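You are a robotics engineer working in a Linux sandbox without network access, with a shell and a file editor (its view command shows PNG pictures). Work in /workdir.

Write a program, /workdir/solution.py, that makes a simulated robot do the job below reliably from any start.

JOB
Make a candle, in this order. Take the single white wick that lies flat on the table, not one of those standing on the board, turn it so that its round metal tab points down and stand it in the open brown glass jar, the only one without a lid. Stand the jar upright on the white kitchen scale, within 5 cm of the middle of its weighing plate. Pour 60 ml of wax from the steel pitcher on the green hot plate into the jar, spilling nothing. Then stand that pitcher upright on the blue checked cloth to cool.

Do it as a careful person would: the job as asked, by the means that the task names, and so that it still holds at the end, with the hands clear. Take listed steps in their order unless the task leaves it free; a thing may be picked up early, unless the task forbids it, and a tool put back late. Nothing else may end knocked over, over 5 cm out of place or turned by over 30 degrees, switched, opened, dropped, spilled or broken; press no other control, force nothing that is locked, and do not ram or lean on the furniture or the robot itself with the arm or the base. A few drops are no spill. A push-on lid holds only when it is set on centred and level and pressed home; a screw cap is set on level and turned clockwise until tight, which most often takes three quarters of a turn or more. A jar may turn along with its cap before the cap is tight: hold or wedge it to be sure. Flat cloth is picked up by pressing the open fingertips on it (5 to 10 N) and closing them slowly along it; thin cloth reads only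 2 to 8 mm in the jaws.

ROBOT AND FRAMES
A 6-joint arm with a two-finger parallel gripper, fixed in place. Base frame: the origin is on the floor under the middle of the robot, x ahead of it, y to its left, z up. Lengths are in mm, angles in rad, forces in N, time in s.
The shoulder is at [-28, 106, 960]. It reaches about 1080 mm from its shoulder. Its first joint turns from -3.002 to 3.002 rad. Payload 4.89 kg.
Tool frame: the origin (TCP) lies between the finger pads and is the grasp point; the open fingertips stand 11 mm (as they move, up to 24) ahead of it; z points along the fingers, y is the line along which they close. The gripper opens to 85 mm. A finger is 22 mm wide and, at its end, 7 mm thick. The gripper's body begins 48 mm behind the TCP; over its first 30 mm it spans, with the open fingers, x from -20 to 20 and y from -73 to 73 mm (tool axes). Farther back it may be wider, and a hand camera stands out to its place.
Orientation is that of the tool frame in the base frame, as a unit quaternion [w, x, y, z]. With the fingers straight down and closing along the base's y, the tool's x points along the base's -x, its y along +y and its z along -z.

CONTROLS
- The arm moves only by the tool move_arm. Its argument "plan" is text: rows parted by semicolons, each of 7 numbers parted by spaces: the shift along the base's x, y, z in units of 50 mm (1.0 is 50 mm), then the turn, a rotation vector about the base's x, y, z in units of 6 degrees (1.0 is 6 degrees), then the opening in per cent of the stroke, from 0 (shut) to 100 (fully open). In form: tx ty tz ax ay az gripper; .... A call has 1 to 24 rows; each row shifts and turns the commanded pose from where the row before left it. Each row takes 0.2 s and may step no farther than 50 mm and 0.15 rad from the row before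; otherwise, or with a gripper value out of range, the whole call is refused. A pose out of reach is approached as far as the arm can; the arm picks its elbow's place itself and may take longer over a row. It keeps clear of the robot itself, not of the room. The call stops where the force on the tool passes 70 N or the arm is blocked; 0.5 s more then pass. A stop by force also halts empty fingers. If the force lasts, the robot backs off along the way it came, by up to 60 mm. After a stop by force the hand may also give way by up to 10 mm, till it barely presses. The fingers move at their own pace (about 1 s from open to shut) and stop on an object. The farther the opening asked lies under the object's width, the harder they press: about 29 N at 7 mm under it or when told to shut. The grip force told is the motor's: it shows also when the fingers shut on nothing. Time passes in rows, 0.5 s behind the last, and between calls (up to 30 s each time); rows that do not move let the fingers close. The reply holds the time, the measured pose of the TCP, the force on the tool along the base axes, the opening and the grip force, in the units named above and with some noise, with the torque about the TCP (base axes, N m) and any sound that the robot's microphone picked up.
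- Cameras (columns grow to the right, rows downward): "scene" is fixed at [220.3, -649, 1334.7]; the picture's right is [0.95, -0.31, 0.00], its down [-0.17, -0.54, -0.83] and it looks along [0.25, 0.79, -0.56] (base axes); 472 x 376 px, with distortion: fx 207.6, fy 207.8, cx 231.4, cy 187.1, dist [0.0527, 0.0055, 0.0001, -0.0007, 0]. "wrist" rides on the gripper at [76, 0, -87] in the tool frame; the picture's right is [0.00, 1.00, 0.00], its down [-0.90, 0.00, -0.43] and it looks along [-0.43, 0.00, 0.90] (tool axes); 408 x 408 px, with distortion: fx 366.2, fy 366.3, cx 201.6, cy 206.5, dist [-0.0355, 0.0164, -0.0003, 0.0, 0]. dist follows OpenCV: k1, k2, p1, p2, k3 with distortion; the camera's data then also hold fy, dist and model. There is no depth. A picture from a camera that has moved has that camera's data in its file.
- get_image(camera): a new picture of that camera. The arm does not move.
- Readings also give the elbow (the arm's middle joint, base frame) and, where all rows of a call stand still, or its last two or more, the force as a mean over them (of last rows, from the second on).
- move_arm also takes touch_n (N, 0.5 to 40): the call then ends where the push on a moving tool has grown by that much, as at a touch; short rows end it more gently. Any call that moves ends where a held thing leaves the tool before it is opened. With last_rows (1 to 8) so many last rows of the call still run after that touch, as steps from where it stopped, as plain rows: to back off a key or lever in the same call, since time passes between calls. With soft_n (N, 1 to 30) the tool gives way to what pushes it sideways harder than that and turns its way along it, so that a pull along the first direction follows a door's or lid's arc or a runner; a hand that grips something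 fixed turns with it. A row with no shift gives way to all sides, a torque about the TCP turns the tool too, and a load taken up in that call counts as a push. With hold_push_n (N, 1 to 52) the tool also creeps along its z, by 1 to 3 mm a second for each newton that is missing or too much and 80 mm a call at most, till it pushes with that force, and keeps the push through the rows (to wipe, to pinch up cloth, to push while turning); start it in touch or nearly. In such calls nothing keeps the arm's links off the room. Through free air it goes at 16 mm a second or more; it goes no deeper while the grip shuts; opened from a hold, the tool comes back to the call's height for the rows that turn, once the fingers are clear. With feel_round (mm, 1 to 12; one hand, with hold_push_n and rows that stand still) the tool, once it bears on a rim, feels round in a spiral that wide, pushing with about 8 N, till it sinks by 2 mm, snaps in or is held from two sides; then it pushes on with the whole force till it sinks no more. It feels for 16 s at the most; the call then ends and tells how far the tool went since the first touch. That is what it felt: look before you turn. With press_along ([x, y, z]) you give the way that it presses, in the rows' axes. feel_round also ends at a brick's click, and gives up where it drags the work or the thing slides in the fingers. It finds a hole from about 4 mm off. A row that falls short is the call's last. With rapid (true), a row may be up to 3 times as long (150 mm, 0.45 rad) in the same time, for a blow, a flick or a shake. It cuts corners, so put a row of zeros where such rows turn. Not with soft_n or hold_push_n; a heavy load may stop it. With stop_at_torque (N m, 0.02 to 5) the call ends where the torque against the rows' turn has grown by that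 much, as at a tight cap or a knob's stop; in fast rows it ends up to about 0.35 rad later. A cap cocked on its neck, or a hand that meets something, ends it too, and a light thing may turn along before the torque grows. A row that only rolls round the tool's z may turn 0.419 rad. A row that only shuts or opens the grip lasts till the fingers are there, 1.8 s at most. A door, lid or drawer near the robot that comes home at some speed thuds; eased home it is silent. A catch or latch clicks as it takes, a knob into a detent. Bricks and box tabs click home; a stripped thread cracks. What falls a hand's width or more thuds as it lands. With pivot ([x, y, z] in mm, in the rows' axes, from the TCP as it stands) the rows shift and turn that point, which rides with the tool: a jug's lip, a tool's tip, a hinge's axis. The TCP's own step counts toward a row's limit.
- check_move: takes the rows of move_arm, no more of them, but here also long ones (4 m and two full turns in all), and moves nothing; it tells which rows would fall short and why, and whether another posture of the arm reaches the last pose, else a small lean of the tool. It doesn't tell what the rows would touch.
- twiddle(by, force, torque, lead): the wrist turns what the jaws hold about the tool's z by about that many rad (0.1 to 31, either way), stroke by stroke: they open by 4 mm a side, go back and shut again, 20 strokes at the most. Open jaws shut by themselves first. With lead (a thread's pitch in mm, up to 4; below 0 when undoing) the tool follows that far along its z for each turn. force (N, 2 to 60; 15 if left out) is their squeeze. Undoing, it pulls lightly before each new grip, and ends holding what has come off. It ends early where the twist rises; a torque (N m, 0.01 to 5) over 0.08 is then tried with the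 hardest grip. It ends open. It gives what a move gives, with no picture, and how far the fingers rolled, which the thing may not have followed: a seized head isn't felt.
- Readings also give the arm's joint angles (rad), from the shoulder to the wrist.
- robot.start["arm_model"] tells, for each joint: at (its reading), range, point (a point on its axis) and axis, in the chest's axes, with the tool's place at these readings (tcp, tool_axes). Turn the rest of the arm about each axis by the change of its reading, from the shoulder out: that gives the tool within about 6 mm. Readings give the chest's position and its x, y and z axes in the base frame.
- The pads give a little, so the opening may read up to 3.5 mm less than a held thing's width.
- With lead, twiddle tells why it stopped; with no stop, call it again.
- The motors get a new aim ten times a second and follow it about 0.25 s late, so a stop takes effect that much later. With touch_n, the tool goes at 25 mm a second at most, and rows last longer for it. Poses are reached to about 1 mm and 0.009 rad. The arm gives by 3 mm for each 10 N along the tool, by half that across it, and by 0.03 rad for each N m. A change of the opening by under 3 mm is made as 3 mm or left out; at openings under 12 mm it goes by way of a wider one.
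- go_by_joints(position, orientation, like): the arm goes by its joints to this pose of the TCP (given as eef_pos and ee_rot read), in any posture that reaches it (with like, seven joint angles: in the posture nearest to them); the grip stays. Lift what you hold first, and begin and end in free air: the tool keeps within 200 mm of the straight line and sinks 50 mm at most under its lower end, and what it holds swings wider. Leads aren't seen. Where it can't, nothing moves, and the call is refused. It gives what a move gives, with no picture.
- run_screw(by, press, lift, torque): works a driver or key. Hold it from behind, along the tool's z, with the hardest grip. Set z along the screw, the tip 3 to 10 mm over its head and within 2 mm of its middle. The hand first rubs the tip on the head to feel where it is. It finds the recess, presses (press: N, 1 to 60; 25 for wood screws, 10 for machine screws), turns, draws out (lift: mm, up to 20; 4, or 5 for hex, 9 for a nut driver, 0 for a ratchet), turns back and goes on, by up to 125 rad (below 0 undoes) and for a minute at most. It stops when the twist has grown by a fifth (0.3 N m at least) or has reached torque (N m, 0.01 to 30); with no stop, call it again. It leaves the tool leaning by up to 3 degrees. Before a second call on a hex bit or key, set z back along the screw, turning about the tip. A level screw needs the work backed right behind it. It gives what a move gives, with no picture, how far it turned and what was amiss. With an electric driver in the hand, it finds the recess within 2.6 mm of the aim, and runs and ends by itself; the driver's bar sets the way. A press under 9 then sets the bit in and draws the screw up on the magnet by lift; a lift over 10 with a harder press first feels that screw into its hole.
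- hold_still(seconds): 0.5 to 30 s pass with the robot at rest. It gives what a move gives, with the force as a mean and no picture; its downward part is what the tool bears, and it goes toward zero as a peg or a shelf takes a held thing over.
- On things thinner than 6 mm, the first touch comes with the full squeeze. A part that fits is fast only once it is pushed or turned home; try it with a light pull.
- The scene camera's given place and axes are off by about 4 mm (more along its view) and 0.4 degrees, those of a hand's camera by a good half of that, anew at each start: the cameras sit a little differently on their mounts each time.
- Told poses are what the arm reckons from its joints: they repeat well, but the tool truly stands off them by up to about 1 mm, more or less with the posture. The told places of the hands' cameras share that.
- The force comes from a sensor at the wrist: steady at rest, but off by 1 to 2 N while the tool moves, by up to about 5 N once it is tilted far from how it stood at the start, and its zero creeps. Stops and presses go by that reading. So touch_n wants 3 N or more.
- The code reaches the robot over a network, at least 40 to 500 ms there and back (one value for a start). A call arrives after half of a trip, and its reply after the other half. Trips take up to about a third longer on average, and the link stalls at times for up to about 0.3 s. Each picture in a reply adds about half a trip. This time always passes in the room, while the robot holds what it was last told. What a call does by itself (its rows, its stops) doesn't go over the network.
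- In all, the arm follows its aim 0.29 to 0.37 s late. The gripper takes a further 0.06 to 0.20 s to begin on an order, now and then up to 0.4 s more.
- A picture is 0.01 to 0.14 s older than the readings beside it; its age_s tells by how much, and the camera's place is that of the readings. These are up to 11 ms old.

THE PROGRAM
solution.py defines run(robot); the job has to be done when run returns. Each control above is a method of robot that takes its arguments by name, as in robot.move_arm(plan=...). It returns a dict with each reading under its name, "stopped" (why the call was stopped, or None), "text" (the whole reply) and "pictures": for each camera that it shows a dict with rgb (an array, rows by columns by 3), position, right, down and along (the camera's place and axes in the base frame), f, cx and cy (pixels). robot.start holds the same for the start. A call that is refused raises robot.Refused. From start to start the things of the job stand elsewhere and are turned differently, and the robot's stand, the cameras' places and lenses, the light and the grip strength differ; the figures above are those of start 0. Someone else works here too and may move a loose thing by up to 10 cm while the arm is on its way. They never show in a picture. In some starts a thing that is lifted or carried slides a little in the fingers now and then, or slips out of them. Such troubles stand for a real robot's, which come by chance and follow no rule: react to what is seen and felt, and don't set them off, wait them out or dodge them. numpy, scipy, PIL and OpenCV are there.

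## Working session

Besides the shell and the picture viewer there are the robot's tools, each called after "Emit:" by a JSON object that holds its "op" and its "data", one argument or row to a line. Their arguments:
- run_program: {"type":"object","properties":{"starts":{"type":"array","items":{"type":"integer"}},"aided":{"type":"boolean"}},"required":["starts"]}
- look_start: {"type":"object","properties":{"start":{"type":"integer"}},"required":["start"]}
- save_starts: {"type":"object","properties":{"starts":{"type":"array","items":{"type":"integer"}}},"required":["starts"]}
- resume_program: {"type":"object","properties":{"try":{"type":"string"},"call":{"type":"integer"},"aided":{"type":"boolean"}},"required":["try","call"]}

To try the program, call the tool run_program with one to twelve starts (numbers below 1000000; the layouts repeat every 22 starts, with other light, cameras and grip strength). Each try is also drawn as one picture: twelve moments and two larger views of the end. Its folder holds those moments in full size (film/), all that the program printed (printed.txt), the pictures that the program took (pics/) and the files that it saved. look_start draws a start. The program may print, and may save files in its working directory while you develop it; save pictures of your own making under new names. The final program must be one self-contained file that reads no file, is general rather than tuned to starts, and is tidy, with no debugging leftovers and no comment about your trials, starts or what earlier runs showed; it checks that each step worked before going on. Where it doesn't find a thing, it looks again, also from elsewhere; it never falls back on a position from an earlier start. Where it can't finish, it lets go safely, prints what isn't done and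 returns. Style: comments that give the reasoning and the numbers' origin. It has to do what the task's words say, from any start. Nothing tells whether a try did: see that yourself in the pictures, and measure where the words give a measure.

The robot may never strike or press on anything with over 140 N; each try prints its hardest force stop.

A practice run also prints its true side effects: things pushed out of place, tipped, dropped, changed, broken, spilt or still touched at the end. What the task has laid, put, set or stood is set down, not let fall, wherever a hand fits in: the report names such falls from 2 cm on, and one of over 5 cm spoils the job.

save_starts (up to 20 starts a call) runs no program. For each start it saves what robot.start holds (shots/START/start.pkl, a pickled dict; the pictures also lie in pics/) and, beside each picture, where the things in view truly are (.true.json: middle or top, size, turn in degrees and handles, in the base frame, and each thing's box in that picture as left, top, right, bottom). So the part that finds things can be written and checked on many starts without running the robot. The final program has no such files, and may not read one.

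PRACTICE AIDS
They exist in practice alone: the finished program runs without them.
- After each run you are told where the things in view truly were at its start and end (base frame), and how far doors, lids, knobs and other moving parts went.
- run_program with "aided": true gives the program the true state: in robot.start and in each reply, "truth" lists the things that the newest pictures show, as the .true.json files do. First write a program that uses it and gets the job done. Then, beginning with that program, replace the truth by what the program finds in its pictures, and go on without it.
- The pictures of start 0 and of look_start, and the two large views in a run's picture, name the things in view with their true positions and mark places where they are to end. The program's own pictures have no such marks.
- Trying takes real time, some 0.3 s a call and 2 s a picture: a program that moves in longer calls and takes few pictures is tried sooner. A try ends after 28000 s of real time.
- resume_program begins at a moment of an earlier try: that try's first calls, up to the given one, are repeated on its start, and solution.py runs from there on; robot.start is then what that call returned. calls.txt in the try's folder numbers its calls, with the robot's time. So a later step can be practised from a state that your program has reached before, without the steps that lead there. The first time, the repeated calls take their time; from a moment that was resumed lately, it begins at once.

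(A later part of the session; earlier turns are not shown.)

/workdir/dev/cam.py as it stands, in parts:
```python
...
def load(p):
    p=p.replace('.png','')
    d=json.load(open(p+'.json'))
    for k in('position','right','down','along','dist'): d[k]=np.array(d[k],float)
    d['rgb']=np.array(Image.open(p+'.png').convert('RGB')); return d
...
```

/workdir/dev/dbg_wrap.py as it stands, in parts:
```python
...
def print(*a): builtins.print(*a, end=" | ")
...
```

```bash
cd /workdir; cat dev/p2_view.py dev/p3_find.py
```

```text
# ---------------------------------------------------------------------------------------------
# Pictures
# ---------------------------------------------------------------------------------------------


def blur(image, sigma):
    return cv2.GaussianBlur(image, (0, 0), max(sigma, 0.3))


def box_corners(xs, ys, zs):
    return np.array([(x, y, z) for x in xs for y in ys for z in zs], float)


def normals(uv):
    """Unit vectors across a line of pixels; they point out of a loop that runs clockwise."""
    return unit(np.gradient(uv, axis=-2))[..., ::-1] * [1, -1]


class View:
    """A picture of the wrist camera, scaled so that the pale table reads 1 in every colour."""

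    def __init__(self, picture, tool, width, zoom=1.0):
        self.at = np.array(picture["position"], float)
        self.axes = unit(np.array([picture["right"], picture["down"], picture["along"]], float))
        self.focal = zoom * np.array([picture["f"], picture.get("fy", picture["f"])])
        self.centre = np.array([picture["cx"], picture["cy"]])
        self.dist = np.array(picture.get("dist", np.zeros(5)), float)
        self.tool = tool
        rgb = np.asarray(picture["rgb"], np.float32)
        self.free = np.ones(rgb.shape[:2], np.float32)        # 1 where the room is in sight
        self._hide_fingers(width)
        # The table is the commonest bright thing in sight, so it tells exposure and colour cast.
        pixels = rgb[self.free > 0]
        low, high = np.percentile(pixels.sum(1), [65, 92])
        white = np.median(pixels[(pixels.sum(1) >= low) & (pixels.sum(1) <= high)], axis=0)
        self.glare = bool(white.min() > 245)
        self.colour = (rgb / white).astype(np.float32)
        self.grey = self.colour.mean(2)
        red, green, blue = cv2.split(np.log(blur(self.colour, 1.2) + 0.04))
        self.redness, self.yellowness = red - green, green - blue
        self.shade = blur(np.log(self.grey + 0.08), 0.9)      # edges count by their ratio

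    def _hide_fingers(self, width):
        """Each finger is taken as three boxes: the pad, its backing and the linkage."""
        p, rot = self.tool
        half, tip = width / 2, TIP - 13 * (width / STROKE) ** 2
        for side in (1, -1):
            for box in (box_corners((-12, 12), (half - 1, half + 9), (tip - 60, tip + 1)),
                        box_corners((-13, 13), (half + 4, half + 17), (tip - 60, tip - 9)),
                        box_corners((-20, 20), (half - 1, 75), (-55, tip - 50))):
                self.hide(p + box * [1, side, 1] @ rot.T)
        self.free = cv2.erode(self.free, np.ones((5, 5), np.uint8), borderValue=0)

    def hide(self, points):
        """Leave out what lies behind a convex body."""
        outline = cv2.convexHull(np.round(self.project(points)).astype(np.int32))
        cv2.fillConvexPoly(self.free, outline, 0)

    def project(self, points):
        q = (np.asarray(points, float) - self.at) @ self.axes.T
        x, y = np.moveaxis(np.clip(q[..., :2] / np.maximum(q[..., 2:], 1e-3), -2, 2), -1, 0)
        k1, k2, p1, p2, k3 = self.dist
        r = x * x + y * y
        stretch = 1 + np.minimum(r, 1) * (k1 + np.minimum(r, 1) * (k2 + np.minimum(r, 1) * k3))
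        return self.centre + self.focal * np.stack(
            [x * stretch + 2 * p1 * x * y + p2 * (r + 2 * x * x),
             y * stretch + 2 * p2 * x * y + p1 * (r + 2 * y * y)], -1)

    @staticmethod
    def read(image, uv):
        """The image's values at pixel places (rows of them, or one row); 0 outside."""
        uv = np.asarray(uv, np.float32)
        values = cv2.remap(image, uv.reshape(-1, uv.shape[-2], 2), None, cv2.INTER_LINEAR)
        return values.reshape(uv.shape[:-1])

    def sample(self, image, points):
        return self.read(image, self.project(points))

    def sees(self, points):
        return self.sample(self.free, points) > 0.99

    def aim(self, z):
        """Where the picture's middle meets a height, and how far around that it shows."""
        along = self.axes[2]
        distance = (self.at[2] - z) / max(-along[2], 0.5)
        return level(self.at + along * distance, z), 0.7 * distance

    def plan(self, image, points, step, fill):
        """The image resampled on a grid of points (step in mm), and which of them are seen."""
        pixel = np.linalg.norm(points.mean((0, 1)) - self.at) / self.focal[0]
        uv = self.project(points)
        seen = self.read(self.free, uv) > 0.99
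        flat = self.read(blur(image, 0.4 * step / pixel), uv)
        return np.where(seen, flat, fill).astype(np.float32), seen

    def scale(self, points):
        """Pixels for each mm at these places."""
        return self.focal[0] / np.linalg.norm(points - self.at, axis=-1, keepdims=True)

    def contrast(self, uv, gap=1.5, offset=0.0):
        """Change of shade across a line of pixels (or beside it), and where it is seen."""
        left, right = (uv + (offset + side * gap) * normals(uv) for side in (-1, 1))
        seen = np.minimum(self.read(self.free, left), self.read(self.free, right)) > 0.99
        return self.read(self.shade, right) - self.read(self.shade, left), seen


def grid(middle, heading, reach_along, reach_across, step):
    """Level grid of points about a middle; rows advance along the heading, columns to its left."""
    a, b = (step * np.arange(-round(r / step), round(r / step) + 1)
            for r in (reach_along, reach_across))
    return middle + a[:, None, None] * way(heading) + b[None, :, None] * way(heading + 90)


def ring(radius, z, count=24):
    angles = np.linspace(0, 2 * np.pi, count, endpoint=False)
    return np.column_stack([radius * np.cos(angles), radius * np.sin(angles), np.full(count, z)])


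def peaks(scores, count, spacing):
    """Indices of the highest scores of a map that keep a spacing (in cells) from each other."""
    scores, found = scores.copy(), []
    for _ in range(count):
        row, column = np.unravel_index(scores.argmax(), scores.shape)
        found.append((row, column))
        scores[max(row - spacing, 0):row + spacing + 1,
               max(column - spacing, 0):column + spacing + 1] = -np.inf
    return found


def climb(score, start, steps, halvings=4):
    """Pattern search for a nearby maximum; gives the place and its score."""
    x, steps = np.array(start, float), np.array(steps, float)
    moves = [np.array(m) - 1 for m in np.ndindex((3,) * len(x)) if 0 < sum(k != 1 for k in m) <= 2]
    best = score(x)
    for _ in range(halvings):
        for _ in range(12):
            value, move = max(((score(x + m * steps), m) for m in moves), key=lambda c: c[0])
            if value <= best:
                break
            x, best = x + move * steps, value
        steps /= 2
    return x, best


# ---------------------------------------------------------------------------------------------
# Finding the things.  Their sizes are known; their places come from the pictures alone.
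# Each finder gives a Sighting, or None.  With `near`, it only searches around that place.
# ---------------------------------------------------------------------------------------------

TABLE = 740.0                                 # height of the table top
PAN = TABLE + 18                              # the scale's weighing plate
PLATE = TABLE + 74                            # the hot plate's disc

JAR_RADIUS, JAR_HEIGHT, JAR_MOUTH = 35.5, 85.5, 29.5
JAR_SHELL = np.vstack([ring(34, 0.5, 36), ring(JAR_RADIUS, 4, 36), ring(JAR_RADIUS, 68, 36),
                       ring(32.5, JAR_HEIGHT, 36)])
JAR_CORE = np.vstack([ring(28, z, 8) for z in (8, 40, 75)] + [ring(10, z, 3) for z in (8, 40, 75)])

WICK_LENGTH, TAB_RADIUS = 120.0, 9.5
WICK_FREE = 102.0                             # from the grip to the tab
WICK_GRIP = np.array([1.5 - PAD, 0.0, TIP - 1.7])     # the cord lies just above the pads' corner

BUTTON_TO_DISPLAY = 56.0                      # sideways, between their middles
DISPLAY_TO_PAN = 104.0                        # from the display's middle to the plate's

PITCHER_RADIUS, PITCHER_HEIGHT = 44.5, 115.0
LIP = np.array([55.0, 0.0, PITCHER_HEIGHT])   # pitcher's frame: x to the spout, z up from its base
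TOE = np.array([44.0, 0.0, 0.0])              # the base's edge under the spout

CLOTH_SIDE = 260.0

Sighting = namedtuple("Sighting", "at heading score")


def search_area(view, z, near, reach):
    return view.aim(z) if near is None else (level(near, z), reach)


def best_of(sightings, least):
    best = max(sightings, key=lambda s: s.score, default=None)
    return best if best is not None and best.score >= least else None


def brownness(view):
    """Amber glass is dim and mildly red; petals are redder, and gold, wood and wax yellower."""
    return ((view.grey < 0.85) & (abs(view.redness - 0.3) < 0.25) & (view.yellowness > -0.01)
            & (view.yellowness < 1.4 * view.redness + 0.02)).astype(np.float32)


def fit_jar(view, foot):
    """Lay the jar's outline on the picture near a place; gives foot, apparent size and score."""
    uv = view.project(foot + JAR_SHELL).astype(np.float32)
    hull = cv2.convexHull(uv, returnPoints=False)[:, 0]
    hull = np.r_[hull, hull[0]]
    run = np.r_[0, np.cumsum(np.linalg.norm(np.diff(uv[hull], axis=0), axis=1))]
    outline = np.column_stack([np.interp(np.linspace(0, run[-1], 72), run, c)
                               for c in JAR_SHELL[hull].T])

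    def score(feet, size):
        """How much of the outline is darker inside than outside (0 to 1)."""
        uv = view.project(feet[:, None] + outline)
        middle = uv.mean(1, keepdims=True)
        change, seen = view.contrast(middle + size * (uv - middle))
        return (np.tanh(change / 0.35) * seen).sum(1) / np.maximum(seen.sum(1), 45)

    # Seen steeply, the glass is clear but for thin dark lines, so the search has to be dense.
    feet = grid(foot, 0, 21, 21, 1.5).reshape(-1, 3)
    scores = {size: score(feet, size) for size in (0.97, 1.0, 1.03)}
    size = max(scores, key=lambda size: scores[size].max())
    x, value = climb(lambda x: score(level(x, foot[2])[None], x[2])[0],
                     [*feet[scores[size].argmax(), :2], size], [0.8, 0.8, 0.01], 3)
    return level(x, foot[2]), x[2], value


def find_jar(view, near=None):
    """The foot of the upright brown jar; on the table, a brown mouth tells it from lidded ones."""
    brown, floor = brownness(view) * view.free, TABLE if near is None else near[2]
    middle, reach = search_area(view, floor + 40, near, 130)
    feet = grid(level(middle, floor), 0, reach, reach, 7)
    filled = view.sample(brown, feet.reshape(-1, 1, 3) + JAR_CORE).mean(1)
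    filled = blur(filled.reshape(feet.shape[:2]), 0.7)
    guesses = [feet[index] for index in peaks(filled, 3, 8) if filled[index] > 0.25]
    found = []
    for guess in guesses + ([] if near is None else [near]):
        foot, _, score = fit_jar(view, guess)
        mouth = foot + np.vstack([ring(r, JAR_HEIGHT, 12) for r in (8, 16, 24)])
        is_open = floor > TABLE or view.sample(brown, mouth).mean() > 0.3
        if is_open and view.sample(brown, foot + JAR_CORE).mean() > 0.15:
            found.append(Sighting(foot, 0.0, score))
    return best_of(found, 0.65 if near is None else 0.5)


def cord_image(view):
    """Brightness, with weight on the cord's cream colour."""
    red, green, blue = cv2.split(view.colour)
    return red + green - blue


def cord_scores(view, image, middle, heading, reach, step):
    """For each place of a grid, how clearly a cord lies there along the heading."""
    points = grid(middle, heading, reach[0], reach[1], step)
    flat, seen = view.plan(image, points, step, 0.0)
    piece, flank = round(22 / step), round(3.5 / step)
    flat = cv2.blur(flat, (1, piece))
    left, right = np.roll(flat, flank, 1), np.roll(flat, -flank, 1)
    # A thin pale line with plain table on both sides, unlike the gleam on a pen or a tray.
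    ridge = np.where(np.minimum(left, right) > 0.7, flat - np.maximum(left, right), -0.1)
    pieces = np.sort([np.roll(ridge, k * piece, 0) for k in range(-2, 3)], axis=0)
    return points, pieces[:3].mean(0)


def find_wick(view, near=None):
    """The middle of a wick that lies flat, and the heading from its free end to its tab."""
    image = cord_image(view)
    middle, reach = search_area(view, TABLE + 5, near, 170)
    lines = []
    for heading in np.arange(0, 180, 2.5):
        points, scores = cord_scores(view, image, middle, heading, (reach, reach), 1.2)
        lines += [Sighting(points[i], heading, scores[i]) for i in peaks(scores, 2, 25)]
    found = []
    for _ in range(6):
        line = max(lines, key=lambda s: s.score)
        if line.score < 0.012:
            break
        found.append(examine_cord(view, image, line))
        lines = [s for s in lines if apart(s.at, line.at) > 15] or [line._replace(score=0)]
    return best_of(found, 0.015)


def examine_cord(view, image, line):
    """Settle a line's place, and see that it has a wick's length and a tab at one end."""
    def strip(shift, turn):
        points = grid(line.at + shift * way(line.heading + 90), line.heading + turn, 100, 12, 1.0)
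        return points, *view.plan(image, points, 0.7, 1.0)

    def ridge(flat):
        return flat[:, 11:14].mean(1) - (flat[:, 8] + flat[:, 9] + flat[:, 15] + flat[:, 16]) / 4

    (shift, turn), _ = climb(lambda x: ridge(strip(*x)[1])[55:146].mean(), [0, 0], [0.8, 1.0], 3)
    points, flat, seen = strip(shift, turn)
    cord = np.clip(ridge(flat), -0.02, 2 * line.score) - 0.4 * line.score
    # The tab stands on its edge across the cord: it and its shadow are darker than the table.
    wings = np.minimum(flat[:, 4:10].mean(1), 1.3) + np.minimum(flat[:, 15:21].mean(1), 1.3)
    dark = np.median(wings) - np.convolve(wings, np.ones(5) / 5, "same")
    half = round(WICK_LENGTH / 2)
    fits = [(cord[at - half + 3:at + half - 2].mean() + 0.05 * dark[at + end * (half - 2)], at, end)
            for at in range(half + 5, len(cord) - half - 5) for end in (1, -1)]
    _, at, end = max(fits)
    has_tab = dark[at + end * (half - 2)] > 0.2 and seen[at + end * half, 12]
    # Waxed cotton is a little yellower than the table, and only bare table lies beside it.
    tint = view.sample(view.yellowness, points[at - half + 15:at + half - 15])
    beside = tint[:, [3, 4, 20, 21]]
    is_cord = tint[:, 11:14].mean() - beside.mean() > 0.015 and np.abs(beside).mean() < 0.023
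    return Sighting(points[at, 12], wrap(line.heading + turn + (0 if end > 0 else 180)),
                    line.score if has_tab and is_cord else 0.0)


def find_held_wick(view, slant):
    """The held wick's slant from the tool's z towards its x, and its sideways offset at the tab.

    It can only turn in the plane between the jaws, and is sought around the slant that it had.
    """
    p, rot = view.tool
    tab = ring(TAB_RADIUS, WICK_FREE, 32)

    def score(x):
        edge = WICK_GRIP + [0, x[1], 0] + tab @ spin([0, x[0], 0]).T
        change, seen = view.contrast(view.project(p + edge @ rot.T))
        return (np.tanh(np.abs(change) / 0.15) * seen).mean() - 0.008 * abs(x[0] - slant)

    x = max(product(np.arange(slant - 25, slant + 15, 0.75), range(-7, 8)), key=score)
    x, value = climb(score, x, [0.4, 0.5], 2)
    return x if value > 0.55 else None


def wick_lean(view, jar):
    """By how many degrees at least the wick in the jar leans, or None if there is none in it."""
    # Streaks in the glass are half as bright as the table, the cord nearly as bright.
    image = np.log(np.maximum(blur(cord_image(view), 0.7), 0.62))
    feet = grid(jar + 4 * UP, 0, 21, 21, 3.0).reshape(-1, 1, 3)
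    lengths = np.linspace(25, WICK_LENGTH - 8, 24)[:, None]
    best, least_lean = 0.55, None
    for way_up in unit(grid(UP, 0, 0.6, 0.6, 0.04).reshape(-1, 3)):
        if np.linalg.norm(np.cross(way_up, unit(view.at - jar))) < 0.18:
            continue                                      # end on, any bright speck would pass
        line = feet + lengths * way_up
        uv = view.project(line)
        aside = 3.0 * view.scale(line) * normals(uv)
        flanks = np.maximum(view.read(image, uv + aside), view.read(image, uv - aside))
        lean = np.degrees(np.arccos(way_up[2]))
        score = np.tanh((view.read(image, uv) - flanks) / 0.1).mean(1).max() - 0.008 * lean
        if score > best:
            best, least_lean = score, lean
    return least_lean
```

```bash
cd /workdir; cat dev/p5_scale.py dev/p6_misc.py dev/p4_pitcher.py; cat dev/dbg_wrap.py; cat /tmp/tail.py; cat dev/idx.py dev/res.py dev/hh.py; ls runs | tail -20
```

```text
def scale_face():
    """Points on the front of the scale, in its own frame, and how pale each of them is."""
    points = grid(np.array([-DISPLAY_TO_PAN, -15.0, 0.0]), 0, 17, 54, 1.0)
    x, y = points[..., 0] + DISPLAY_TO_PAN, points[..., 1]
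    to_button = np.hypot(x, y + BUTTON_TO_DISPLAY)
    pale = np.select([to_button < 3, to_button < 9, (abs(x) < 7) & (abs(y) < 14),
                      (abs(x) < 12) & (abs(y) < 30)], [0.7, 0.3, 0.6, 0.8], 1.0)
    return points.reshape(-1, 3), blur(pale, 1.0).ravel()


SCALE_FACE, SCALE_FACE_PALE = scale_face()


# The display's characters, in cells of 1.375 mm; a digit takes 11 mm.
FONT = """\
   ...  |   ..   |  ....  |  ...   |     .  | ...... |   ...  |....... |  ..... |   ...  | .::..:.|
 .+##+. | .:++.  | :+#++: | .++#+: |   .+#: |.+####+ | .:###+.|:+#####:| :++++: | .++#+: |.+#+++#:|
.+#::++.|.:+++:  |.++::++.|.++::++.|   :##+ |.#+.... | :#+:++.|..:.:++.|.##..+#.|.++::++.|:#:..+#:|
.++  :#.|...++.  |.:. .++.|.:.  :+:|  .++#: |.#:     |.++.  . |    .+: |.#+  :#.|.++. :#:|+#.  :#:|
.#:  :#:|  .:+.  |    .++.|    .++.| .++:#+ |.#+:::  |.++:::. |   .++. |.++..++.|.++  :#+|+#.  :#:|
:#:  :#:|  .:+.  |   .++: |  .:++: | :+..#: |:##++#+ |.+#++#+.|   :#:  | :#++#: |.++:.+#+|+#.  +#:|
:#:  :#:|  .:+.  |  .++:  |   :+++.|.+: .#: |.:. .+#.|.++. :#:|  .++.  | ++::++.| :+#++#+|:#+..+#:|
:#:  :#:|   :+.  | .++:   |     :#:|+#::+#+:|     :#:|.++. .++|  :#:   |:#:  :#:|  ...:+:|.+#+++#:|
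.++..++.|  .:+:  |.++:    |.::  :#:|:++++##+|.:.  :#:|.:+. :#:|  :#:   |:#:  :#:| ..  :+:| ....:#:|
 :#++#+ |.::+#+:.|:##+:::.|.+++:++.|    .#+ |:#+::#+.| .++++#.|  +#.   |.++::+#.|.:+++++.|.+: .+#.|
 .:++:. |.:+++++.|:++++++.| .++++: |    .+: | :+##+. |  .:++. |  :+.   | .++++. | .:++:. |.+++++: |
        |        |        |        |        |        |        |        |   .    |   .    |  ....  |"""
FONT_STEP = 1.375 / 2
GLYPHS = [cv2.resize(np.float32([[-" .:+#".index(c) for c in row.split("|")[k]]
                                 for row in FONT.splitlines()]),
                     None, fx=2, fy=2, interpolation=cv2.INTER_CUBIC) for k in range(11)]


def read_scale(view, scale):
    """The grams on the display, or None if they can't be made out."""
    points = grid(scale.at - DISPLAY_TO_PAN * way(scale.heading), scale.heading + 180, 24, 42, FONT_STEP)
    flat, _ = view.plan(view.grey, points, FONT_STEP, 1.0)
    maps = np.array([cv2.matchTemplate(flat, glyph, cv2.TM_CCOEFF_NORMED) for glyph in GLYPHS])
    digits = np.array([cv2.dilate(m, np.ones((3, 3))) for m in maps[:10]])
    # The unit "g" is the anchor: the last digit stands 17.5 mm left of it and 3.5 mm higher.
    rise, space, pitch = 5, 26, 16
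    pairs = maps[10, rise:, space:] + digits[:, :-rise, :-space].max(0)
    row, column = np.unravel_index(pairs.argmax(), pairs.shape)
    if pairs.max() < 1.5:
        return None
    ink = flat[row:row + 24, column:column + 16].std()
    text = ""
    while column >= 0 and flat[row + 2:row + 22, column + 8:column + 15].std() > 0.45 * ink:
        second, best = np.sort(digits[:, row, column])[-2:]
        if best < 0.7 or best - second < 0.02:
            return None
        text = str(digits[:, row, column].argmax()) + text
        column -= pitch
        if len(text) == 3:
            break
    return int(text) if text else None


def find_scale(view, near=None):
    """The middle of the weighing plate, and the heading to it from the display.

    White on white has no clear outline, so the scale is told by its display and black button.
    """
    button = np.array([-DISPLAY_TO_PAN, -BUTTON_TO_DISPLAY, 0.0])

    def score(x):
        points = level(x, PAN) + (SCALE_FACE - button) @ spin([0, 0, x[2]]).T
        seen = view.sees(points)
        if seen.mean() < 0.9:
            return 0.0
        return np.corrcoef(view.sample(view.grey, points[seen]) + 1e-6 * SCALE_FACE_PALE[seen],
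                           SCALE_FACE_PALE[seen])[0, 1]

    middle, reach = search_area(view, PAN, near, 240)
    places = grid(middle, 0, reach, reach, 2.0)
    flat, _ = view.plan(view.grey, places, 2.0, 0.0)
    offsets = ring(6.5, 0, 12)[:, :2].round().astype(int)                 # 13 mm, in cells
    spots = np.min([np.roll(flat, o, (0, 1)) for o in offsets], axis=0) - cv2.blur(flat, (7, 7))
    found = []
    for index in peaks(spots, 4, 5):
        x = max(([*places[index][:2], heading] for heading in range(-180, 180, 5)), key=score)
        x, value = climb(score, x, [1, 1, 2], 3)
        found.append(Sighting(level(x, PAN) - spin([0, 0, x[2]]) @ button, wrap(x[2]), value))
    return best_of([s for s in found if read_scale(view, s) is not None], 0.5)


def find_hot_plate(view, near=None):
    """The middle of the hot plate: a black disc of 76 mm radius in a green top."""
    green = (view.redness < -0.06) & (view.yellowness > -0.15 * view.redness) & (view.grey > 0.3)
    green = blur(green.astype(np.float32), 1.0)
    middle, reach = search_area(view, PLATE, near, 150)
    places = grid(middle, 0, reach, reach, 5.0)
    top = places.reshape(-1, 1, 3) + np.vstack([ring(r, -12) for r in (84, 92)])
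    disc = places.reshape(-1, 1, 3) + ring(70, 0)
    seen = view.sees(top)
    scores = ((view.sample(green, top) * seen).sum(1) / np.maximum(seen.sum(1), 36)
              - view.sample(green, disc).mean(1))
    return best_of([Sighting(places.reshape(-1, 3)[scores.argmax()], 0.0, scores.max())], 0.45)


def find_cloth(view, near=None):
    """The middle of the blue checked cloth, also when part of it is hidden."""
    blue = (view.redness < -0.05) & (view.yellowness < -0.12 * view.redness) & (view.grey > 0.45)
    middle, reach = search_area(view, TABLE, near, 150)
    step, found = 5.0, []
    side = round(CLOTH_SIDE / step)
    for heading in range(0, 90, 10):
        places = grid(middle, heading, reach + CLOTH_SIDE / 2, reach + CLOTH_SIDE / 2, step)
        flat, seen = view.plan(blue.astype(np.float32), places, step, 0.0)
        flat = cv2.morphologyEx(flat, cv2.MORPH_CLOSE, np.ones((3, 3)))    # over the pale stripes
        # Blue counts for a place, bare table against it, and what is hidden not at all.
        scores = cv2.blur(np.where(seen, 2 * flat - 1, 0), (side, side), borderType=0)
        index, = peaks(blur(scores, 1.5), 1, 0)
        found.append(Sighting(places[index], heading, scores[index]))
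    return best_of(found, 0.45 if near is None else 0.07)


def rim_line(radius):
    """The pitcher's rim, drawn out by 12 mm at the spout; it runs clockwise seen from above."""
    angles = np.r_[180:45:-7.5, 45:-45:-4.5, -45:-180:-7.5]
    radii = radius + 12.0 * np.exp(-(angles / 16.5) ** 2)
    return np.array([r * way(a) + UP * PITCHER_HEIGHT for r, a in zip(radii, angles)])


RIM_INSIDE, RIM_OUTSIDE = rim_line(PITCHER_RADIUS - 1.2), rim_line(PITCHER_RADIUS + 1.0)
NEAR_RIM = np.array([45.0 * way(a) + UP * PITCHER_HEIGHT for a in range(295, 64, -5)])
RIM_ROLL, HANDLE_RADIUS = 1.2, 5.7
HANDLE = np.array([(x, 0, 101) for x in range(-52, -73, -4)] + [(-77, 0, 100), (-82, 0, 97)]
                  + [(-86, 0, 91)] + [(-87, 0, z) for z in range(80, 30, -12)], float)


def rim_score(view, base, rot, gap):
    """The rolled rim gleams: it is paler than the inside, and differs from what lies behind."""
    inner, seen = view.contrast(view.project(base + RIM_INSIDE @ rot.T), gap)
    outer, _ = view.contrast(view.project(base + RIM_OUTSIDE @ rot.T), gap)
    edges = 0.7 * np.tanh(inner / 0.3) + 0.3 * np.tanh(np.abs(outer) / 0.3)
    return edges[seen].sum() / max(seen.sum(), 0.8 * len(seen))


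def handle_score(view, base, rot, gap):
    """The handle is a black rod, with an edge on either side."""
    line = base + HANDLE @ rot.T
    uv, radius = view.project(line), HANDLE_RADIUS * view.scale(line)
    (left, seen), (right, _) = (view.contrast(uv, gap, side * radius) for side in (-1, 1))
    black = np.clip((0.65 - view.read(view.grey, uv)) / 0.2, 0, 1)
    edges = np.tanh(np.abs(left) / 0.3) + np.tanh(np.abs(right) / 0.3)
    return (black * (1 + edges) / 3)[seen].sum() / max(seen.sum(), 0.6 * len(seen))


def find_pitcher(view, near=None, reach=110, least=0.52):
    """The middle of the upright pitcher's base, and the heading of its spout.

    There is a second, empty pitcher; the right one is first sought on the hot plate.
    """
    if near is None:
        plate = find_hot_plate(view)
        return plate and find_pitcher(view, plate.at)
    floor = near[2]

    def score(x, gap):
        base, rot = level(x, floor), spin([0, 0, x[2]])
        return 0.7 * rim_score(view, base, rot, gap) + 0.3 * handle_score(view, base, rot, gap)

    bases = grid(near, 0, reach, reach, 2.0)
    circle = ring(PITCHER_RADIUS - 1.2, PITCHER_HEIGHT, 36)[::-1]
    change, seen = view.contrast(view.project(bases.reshape(-1, 1, 3) + circle), 2.0)
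    round_edges = (np.tanh(change / 0.3) * seen).mean(1).reshape(bases.shape[:2])
    found = []
    for index in peaks(round_edges, 5, 3):
        x = max(([*bases[index][:2], heading] for heading in range(-180, 180, 4)),
                key=lambda x: score(x, 2.0))
        x, value = climb(lambda x: score(x, 1.5), x, [1, 1, 2], 3)
        found.append(Sighting(level(x, floor), wrap(x[2]), value))
    return best_of(found, least)


def tipped(heading, tilt):
    """Orientation of the pitcher with its spout to a heading, tipped towards the spout."""
    return spin([0, 0, heading]) @ spin([0, tilt, 0])


def find_held_pitcher(view, base, rot):
    """The held pitcher's pose and the fit's score, given the pose that it had before.

    Flat jaws on the handle leave it free to sag about their closing line and to slide.  Only
    the near part of the rim is used: around the spout, reflections look like edges.
    """
    p, tool = view.tool

    def pose(x):
        turn = spin(tool[:, 1] * x[0])
        return p + turn @ (base - p) + rot @ x[1:], turn @ rot

    def outline(x):
        at, turned = pose(np.array(x, float))
        rim = at + NEAR_RIM @ turned.T
        uv = view.project(rim)
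        return uv - normals(uv) * RIM_ROLL * view.scale(rim)

    def score(x):
        change, seen = view.contrast(outline(x))
        return (np.tanh(change / 0.3) * seen).mean()

    def settle(x):
        for reach in (26, 10, 5, 3):
            uv, offsets = outline(x), np.arange(-reach, reach + 0.1, 0.5)
            change = np.multiply(*view.contrast(uv, 1.5, offsets[:, None, None]))
            across, weight = normals(uv), np.clip(change.max(0) / 0.4, 0, 1)
            edge = uv + offsets[change.argmax(0), None] * across
            # A weak pull to the old pose keeps the fit from wandering where edges are faint.
            x = least_squares(lambda x: np.r_[weight * ((outline(x) - edge) * across).sum(1),
                                              x / [10, 4, 4, 4]], x, loss="soft_l1").x
        return x

    x = settle(np.zeros(4))
    if score(x) < 0.75:
        x = max([x] + [settle(np.array([sag, 0, 0, 0.0])) for sag in range(-36, 37, 6)], key=score)
    return (*pose(x), score(x))


import pickle, traceback, builtins
_run = run
def print(*a): builtins.print(*a, end=" | ")
def run(robot):
    log = []
    def view(self):
        r = self.robot.get_image(camera="wrist"); pic = r["pictures"]["wrist"]
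        names = [f.name for f in traceback.extract_stack()[:-1] if f.name not in ("run", "<module>", "view", "_run_code", "wrapped")]
        T = dict(log[-1]["truth"]) if log else {}
        for t in r.get("truth") or []:
            if t['name']=='pouring pitcher' and t['centre'][1]>200 and t['centre'][0]>950 and t['centre'][2]<800: continue
            T[t['name']] = t
        log.append(dict(tag=".".join(names[-3:]), pic=pic, truth=T, width=self.width, zoom=self.zoom, pose=self.measured(), time=self.reading["time"], force=self.reading["force"], res=[]))
        return View(pic, self.measured(), self.width, self.zoom)
    Hand.view = view
    def note(f):
        def wrapped(*a, **k):
            r = f(*a, **k)
            log[-1]["res"].append((f.__name__, tuple(r) if isinstance(r, Sighting) else r))
            return r
        return wrapped
    g = globals()
    for n in ("find_jar", "find_wick", "find_held_wick", "wick_lean", "find_pitcher", "find_held_pitcher", "find_cloth", "read_scale"):
        g[n] = note(g[n])
    for n, t in THINGS.items(): THINGS[n] = (note(t[0]), *t[1:])
    try: _run(robot)
    finally:
        pickle.dump(log, open("data.pkl", "wb"))
        print("pics", len(log), "zoom %.3f" % log[-1]["zoom"], "lean", [r if r is None else round(r) for e in log for n, r in e["res"] if n == "wick_lean"])
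def run(robot):
    import pickle
    job=Job(robot); hand=job.hand; hand.zoom=1.025; hand.opening=0; log=[]
    def show():
        r=robot.get_image(camera='wrist'); log.append(dict(pic=r['pictures']['wrist'],tag='')); 
        T=[(t.get('centre',t.get('top')),t.get('tilt')) for t in r['truth'] if t['name'] in('candle jar','waxed wick','kitchen scale pan')]; r=hand.reading
        print('t%.1f'%r['time'],hand.p.round(),r['force'],r['wrist_torque'],r['width'],r['gripper_force'],T)
    show()
    height = PAN + 22 + JAR_GRIP_HEIGHT; to=np.array([851,393,758.]); rot=attitude(job.jar_heading(to), JAR_LEAN)
    hand.move(level(hand.p, height), speed=30); show()
    start, turn = hand.p, turn_between(hand.rot, rot)
    P=[(start + t * (level(to, height) - start), spin((t - 1) * turn) @ rot) for t in (1 - np.cos(np.linspace(0, np.pi, MAX_ROWS + 1)[1:])) / 2]
    for k in range(0,24,4):
        hand.follow(P[k:k+4]); show()
    pickle.dump(log,open('data.pkl','wb'))
import pickle,sys,numpy as np
from PIL import Image,ImageDraw
# idx.py cols scale run:i,j,k ...
cols,sc=int(sys.argv[1]),float(sys.argv[2]);ims=[]
for a in sys.argv[3:]:
    d,ii=a.split(':'); L=pickle.load(open('/workdir/runs/'+d+'/data.pkl','rb'))
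    for k in (eval('['+ii+']')):
        e=L[k]; i=Image.fromarray(e['pic']['rgb']);i=i.resize((int(i.width*sc),int(i.height*sc)),Image.LANCZOS)
        ImageDraw.Draw(i).text((2,2),'%s %d %s'%(d,k,e['tag'][-24:]),fill=(255,0,0));ims.append(i)
w,h=ims[0].size;W=Image.new('RGB',(w*min(cols,len(ims)),h*((len(ims)+cols-1)//cols)))
for k,i in enumerate(ims):W.paste(i,(w*(k%cols),h*(k//cols)))
W.save('/workdir/pics/m.png')
exec(open('/workdir/dev/h.py').read())
d=sys.argv[1]; L=pickle.load(open('/workdir/runs/'+d+'/data.pkl','rb'))
calls=[l.split()[0] for l in open('/workdir/runs/'+d+'/calls.txt') if 'get_image' in l]
a,b=(int(x) for x in sys.argv[2].split('-')); names=sys.argv[3:]
def f(n,r):
    if r is None: return 'None'
    if n=='find_held_pitcher': return '%s tilt %.1f s%.2f'%(r[0].round(),np.degrees(np.arccos(r[1][2,2])),r[2])
    if isinstance(r,tuple): return '%s h%.0f s%.2f'%(r[0].round(),r[1],r[2])
    return str(np.round(r,1))
for i in range(a,min(b+1,len(L))):
    e=L[i]; off=len(calls)-len(L)
    print(i,'c'+calls[i+off],e['tag'][-26:],'t%.0f w%.1f'%(e['time'],e['width']),e['pose'][0].round(),'; '.join(n[5:]+' '+f(n,r) for n,r in e['res']),
      *[(cen(e,n).round().tolist(),e['truth'][n].get('yaw'),e['truth'][n].get('tilt')) for n in e['truth'] if any(k in n for k in names) ])
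exec(open('/workdir/dev/h.py').read())
for f in ('p7_look','p8_hold','p9_job'): exec(compile(open('/workdir/dev/%s.py'%f).read(),f,'exec'))
class FakeRobot:
    start=pickle.load(open('/workdir/shots/0/start.pkl','rb'))
035_start19
035_start20
035_start21
035_start8
036_start21
037_start21
038_start21
039_start22
039_start23
039_start24
039_start25
039_start26
039_start27
039_start28
039_start29
039_start30
039_start31
039_start32
039_start33
040_start22
```

```bash
cd /workdir; cat dev/h.py; ls runs/038_start21 runs/037_start21; cat runs/038_start21/printed.txt | head -40; tail -30 runs/038_start21/calls.txt | cut -c1-200; python - <<'E'
import json,glob
for s in range(22):
    f=sorted(glob.glob('shots/%d/pics/*scene*.true.json'%s))[0]
    T=json.load(open(f))
    T=T if isinstance(T,list) else T.get('things',T)
    if s==0: print([t for t in T if 'pitcher' in t['name']])
    print(s,[(t.get('centre'),t.get('yaw')) for t in T if t['name']=='pouring pitcher'][:2])
E
```

```text
import pickle,glob,sys,re,time,numpy as np,cv2
from PIL import Image,ImageDraw
for f in ('p1_geom','p2_view','p3_find','p4_pitcher','p5_scale','p6_misc'):
    try: exec(compile(open('/workdir/dev/%s.py'%f).read(),f,'exec'))
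    except FileNotFoundError: pass
RUNS=sorted(glob.glob('/workdir/runs/01[89]_*'))+['/workdir/runs/013_start5','/workdir/runs/013_start1']
def entries(rx,runs=None):
    for d in runs or RUNS:
        for e in pickle.load(open(d+'/data.pkl','rb')):
            if re.fullmatch(rx,e['tag']):
                e['name']=d.split('/')[-1].replace('start','')+' '+e['tag']; e['v']=View(e['pic'],e['pose'],e['width'],e.get('zoom',1.0)); yield e
def cen(e,n):
    t=e['truth'].get(n); return None if t is None else np.array(t.get('centre',t.get('top')))
def sheet(ims,cols,out='/workdir/pics/m.png'):
    w,h=max(i.shape[1] for i,_ in ims),max(i.shape[0] for i,_ in ims);W=Image.new('RGB',(w*min(cols,len(ims)),h*((len(ims)+cols-1)//cols)))
    for k,(i,t) in enumerate(ims):
        if i.dtype!=np.uint8: i=np.clip(i*255,0,255).astype(np.uint8)
        i=Image.fromarray(np.ascontiguousarray(i)).convert('RGB'); ImageDraw.Draw(i).text((2,2),t,fill=(255,0,0)); W.paste(i,(w*(k%cols),h*(k//cols)))
    W.save(out)
def draw(im,uv,c=(0,255,0)):
    for u,v in np.reshape(uv,(-1,2)):
        if 0<=u<407 and 0<=v<407: im[int(round(v)),int(round(u))]=c
    return im
def ppose(e):
    t=e['truth']['pouring pitcher']; r=spin([0,0,t['yaw']])@spin([0,t.get('tilt',0),0]); return np.array(t['centre'])-r@[-23.5,0,57.5],r
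runs/037_start21:
calls.txt
data.pkl
film
film.png
pics
printed.txt
solution.py

runs/038_start21:
calls.txt
data.pkl
film
film.png
pics
printed.txt
solution.py
-0.0872626535897929
[ 0.12  0.76  0.    1.02  0.71 -2.43  0.  ] [0.126, 0.623, 0.0, 1.269, 0.318, -2.429, 0.005]
t234.3 [838.  48. 893.] [0.5, -2.7, -3.4] [-0.4, -0.25, 0.19] 33.6 [([930.0, 51.0, 871.0], 48.0, 0)]
False
t239.7 [890.   1. 893.] [0.1, -2.4, -3.3] [-0.58, -0.08, 0.18] 13.6 [([930.0, 49.0, 874.0], 48.0, 2)]
t242.2 [890.   1. 923.] [-0.1, -3.7, -7.1] [-0.65, -0.15, 0.33] 13.6 [([931.0, 49.0, 905.0], 48.0, 3)]
t244.0 [890.   1. 963.] [0.1, -3.1, -7.1] [-0.65, -0.15, 0.25] 13.6 [([931.0, 50.0, 945.0], 48.0, 3)]
t246.2 [860.  36. 963.] [0.8, -3.2, -6.4] [-0.59, -0.07, 0.2] 13.6 [([901.0, 84.0, 945.0], 48.0, 3)]
t248.3 [830.  71. 963.] [0.8, -3.0, -6.6] [-0.59, -0.11, 0.18] 13.6 [([871.0, 119.0, 946.0], 48.0, 3)]
t250.3 [800. 106. 963.] [0.5, -2.1, -6.4] [-0.57, -0.08, 0.11] 13.6 [([841.0, 154.0, 945.0], 48.0, 3)]
t252.3 [770. 141. 963.] [0.5, -2.8, -6.2] [-0.56, -0.04, 0.18] 13.6 [([811.0, 188.0, 945.0], 48.0, 3)]
t254.3 [740. 176. 963.] [0.9, -3.2, -6.3] [-0.57, -0.06, 0.19] 13.6 [([781.0, 223.0, 945.0], 48.0, 3)]
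t256.4 [710. 211. 963.] [0.8, -2.9, -5.9] [-0.53, -0.01, 0.17] 13.6 [([751.0, 258.0, 945.0], 48.0, 3)]
106 211.6 s move_arm
107 215.4 s move_arm
108 216.7 s move_arm
109 218.2 s move_arm
110 219.7 s move_arm
111 221.2 s move_arm
112 226.5 s move_arm
113 226.6 s get_image
114 231.6 s go_by_joints
115 234.3 s move_arm
116 234.4 s get_image
117 237.9 s move_arm
118 239.7 s move_arm
119 239.8 s get_image
120 242.2 s move_arm
121 242.3 s get_image
122 244.0 s move_arm
123 244.1 s get_image
124 246.2 s move_arm
125 246.3 s get_image
126 248.3 s move_arm
127 248.4 s get_image
128 250.3 s move_arm
129 250.4 s get_image
130 252.3 s move_arm
131 252.4 s get_image
132 254.3 s move_arm
133 254.4 s get_image
134 256.4 s move_arm
135 256.5 s get_image
[{'name': 'pouring pitcher', 'centre': [1051.0, -19.0, 871.0], 'size': [140.0, 92.0, 115.0], 'yaw': -17.0, 'tilt': 0, 'foot_top_z': [814.0, 929.0], 'box': [346, 149, 389, 181]}]
0 [([1051.0, -19.0, 871.0], -17.0)]
1 [([984.0, 16.0, 871.0], -179.0)]
2 [([1021.0, -15.0, 871.0], -135.0)]
3 [([1040.0, 39.0, 871.0], 36.0)]
4 [([1059.0, 86.0, 871.0], 82.0)]
5 [([990.0, -14.0, 871.0], 16.0)]
6 [([1051.0, -18.0, 871.0], 161.0)]
7 [([1029.0, 25.0, 871.0], -14.0)]
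8 [([1048.0, 58.0, 871.0], -122.0)]
9 [([1001.0, -12.0, 871.0], 71.0)]
10 [([1050.0, 70.0, 871.0], 144.0)]
11 [([1040.0, 90.0, 871.0], -139.0)]
12 [([1027.0, 87.0, 871.0], 148.0)]
13 [([1032.0, 28.0, 871.0], -158.0)]
14 [([992.0, 122.0, 871.0], 61.0)]
15 [([1028.0, 81.0, 871.0], 157.0)]
16 [([1035.0, 126.0, 871.0], 120.0)]
17 [([1021.0, 127.0, 871.0], 126.0)]
18 [([1024.0, 86.0, 871.0], -20.0)]
19 [([1005.0, 61.0, 871.0], -32.0)]
20 [([1030.0, 85.0, 871.0], 28.0)]
21 [([988.0, 27.0, 871.0], 175.0)]
```

```bash
cd /workdir; tail -32 runs/038_start21/solution.py; python dev/idx.py 3 1 038_start21:0,1,2; python - <<'E'
import pickle
r=pickle.load(open('shots/0/start.pkl','rb'))
print(r['arm_model']['range'])
E
```

```text
            try:
                job.let_go()
            except (Trouble, robot.Refused) as trouble:
                print(f"The hand could not get clear: {trouble}")
                break
    print("Not done: " + "; ".join(name for name, _ in steps) if steps else "The candle is made.")
def run(robot):
    import pickle
    job=Job(robot); hand=job.hand; hand.zoom=1.025; log=[]
    base=np.array([930.+23.5*np.cos(np.radians(48)),51+23.5*np.sin(np.radians(48)),814]); hd=48
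    def show():
        r=robot.get_image(camera='wrist'); log.append(dict(pic=r['pictures']['wrist'],tag='')); 
        T=[(t['centre'],t.get('yaw'),t.get('tilt')) for t in r['truth'] if t['name']=='pouring pitcher'][:1]; r=hand.reading
        print('t%.1f'%r['time'],hand.p.round(),r['force'],r['wrist_torque'],r['width'],T)
    rot=attitude(hd-90,90,True)
    p=base-87*way(hd)+79*UP+4*rot[:,2]
    print(job.room((p,rot)))
    hand.opening=34
    pre=level(p-70*rot[:,2],1080); q=hand.model.joints(pre,rot)
    like=[q[0],q[1]-0.1,0,q[2]-0.4,q[3]-np.pi,-q[4],(q[5]+2*np.pi)%(2*np.pi)-np.pi]
    x,y,z,w=Rotation.from_matrix(rot).as_quat()
    hand.reading=robot.go_by_joints(position=list(pre),orientation=[w,x,y,z],like=like); print(np.round(like,2),hand.reading['joint angles'])
    hand.p,hand.rot=hand.measured()
    hand.move(p-70*rot[:,2],rot,speed=100); show()
    print(hand.move(p,speed=25,touch=4)); hand.set_opening(0); show()
    try:
        hand.move(p+30*UP,speed=20); show()
        hand.shift(40*UP,speed=40); show()
        for k in range(6):
            hand.shift(np.array([-30,35,0]),speed=40); show()
    except Trouble as t: print(t); show()
    pickle.dump(log,open('data.pkl','wb'))
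[[-2.96706, 2.96706], [-1.65806, 1.95477], [0.0, 0.0], [0.03491, 2.86234], [-1.15192, 4.76475], [-2.96706, 2.96706], [-3.05433, 3.05433]]
```

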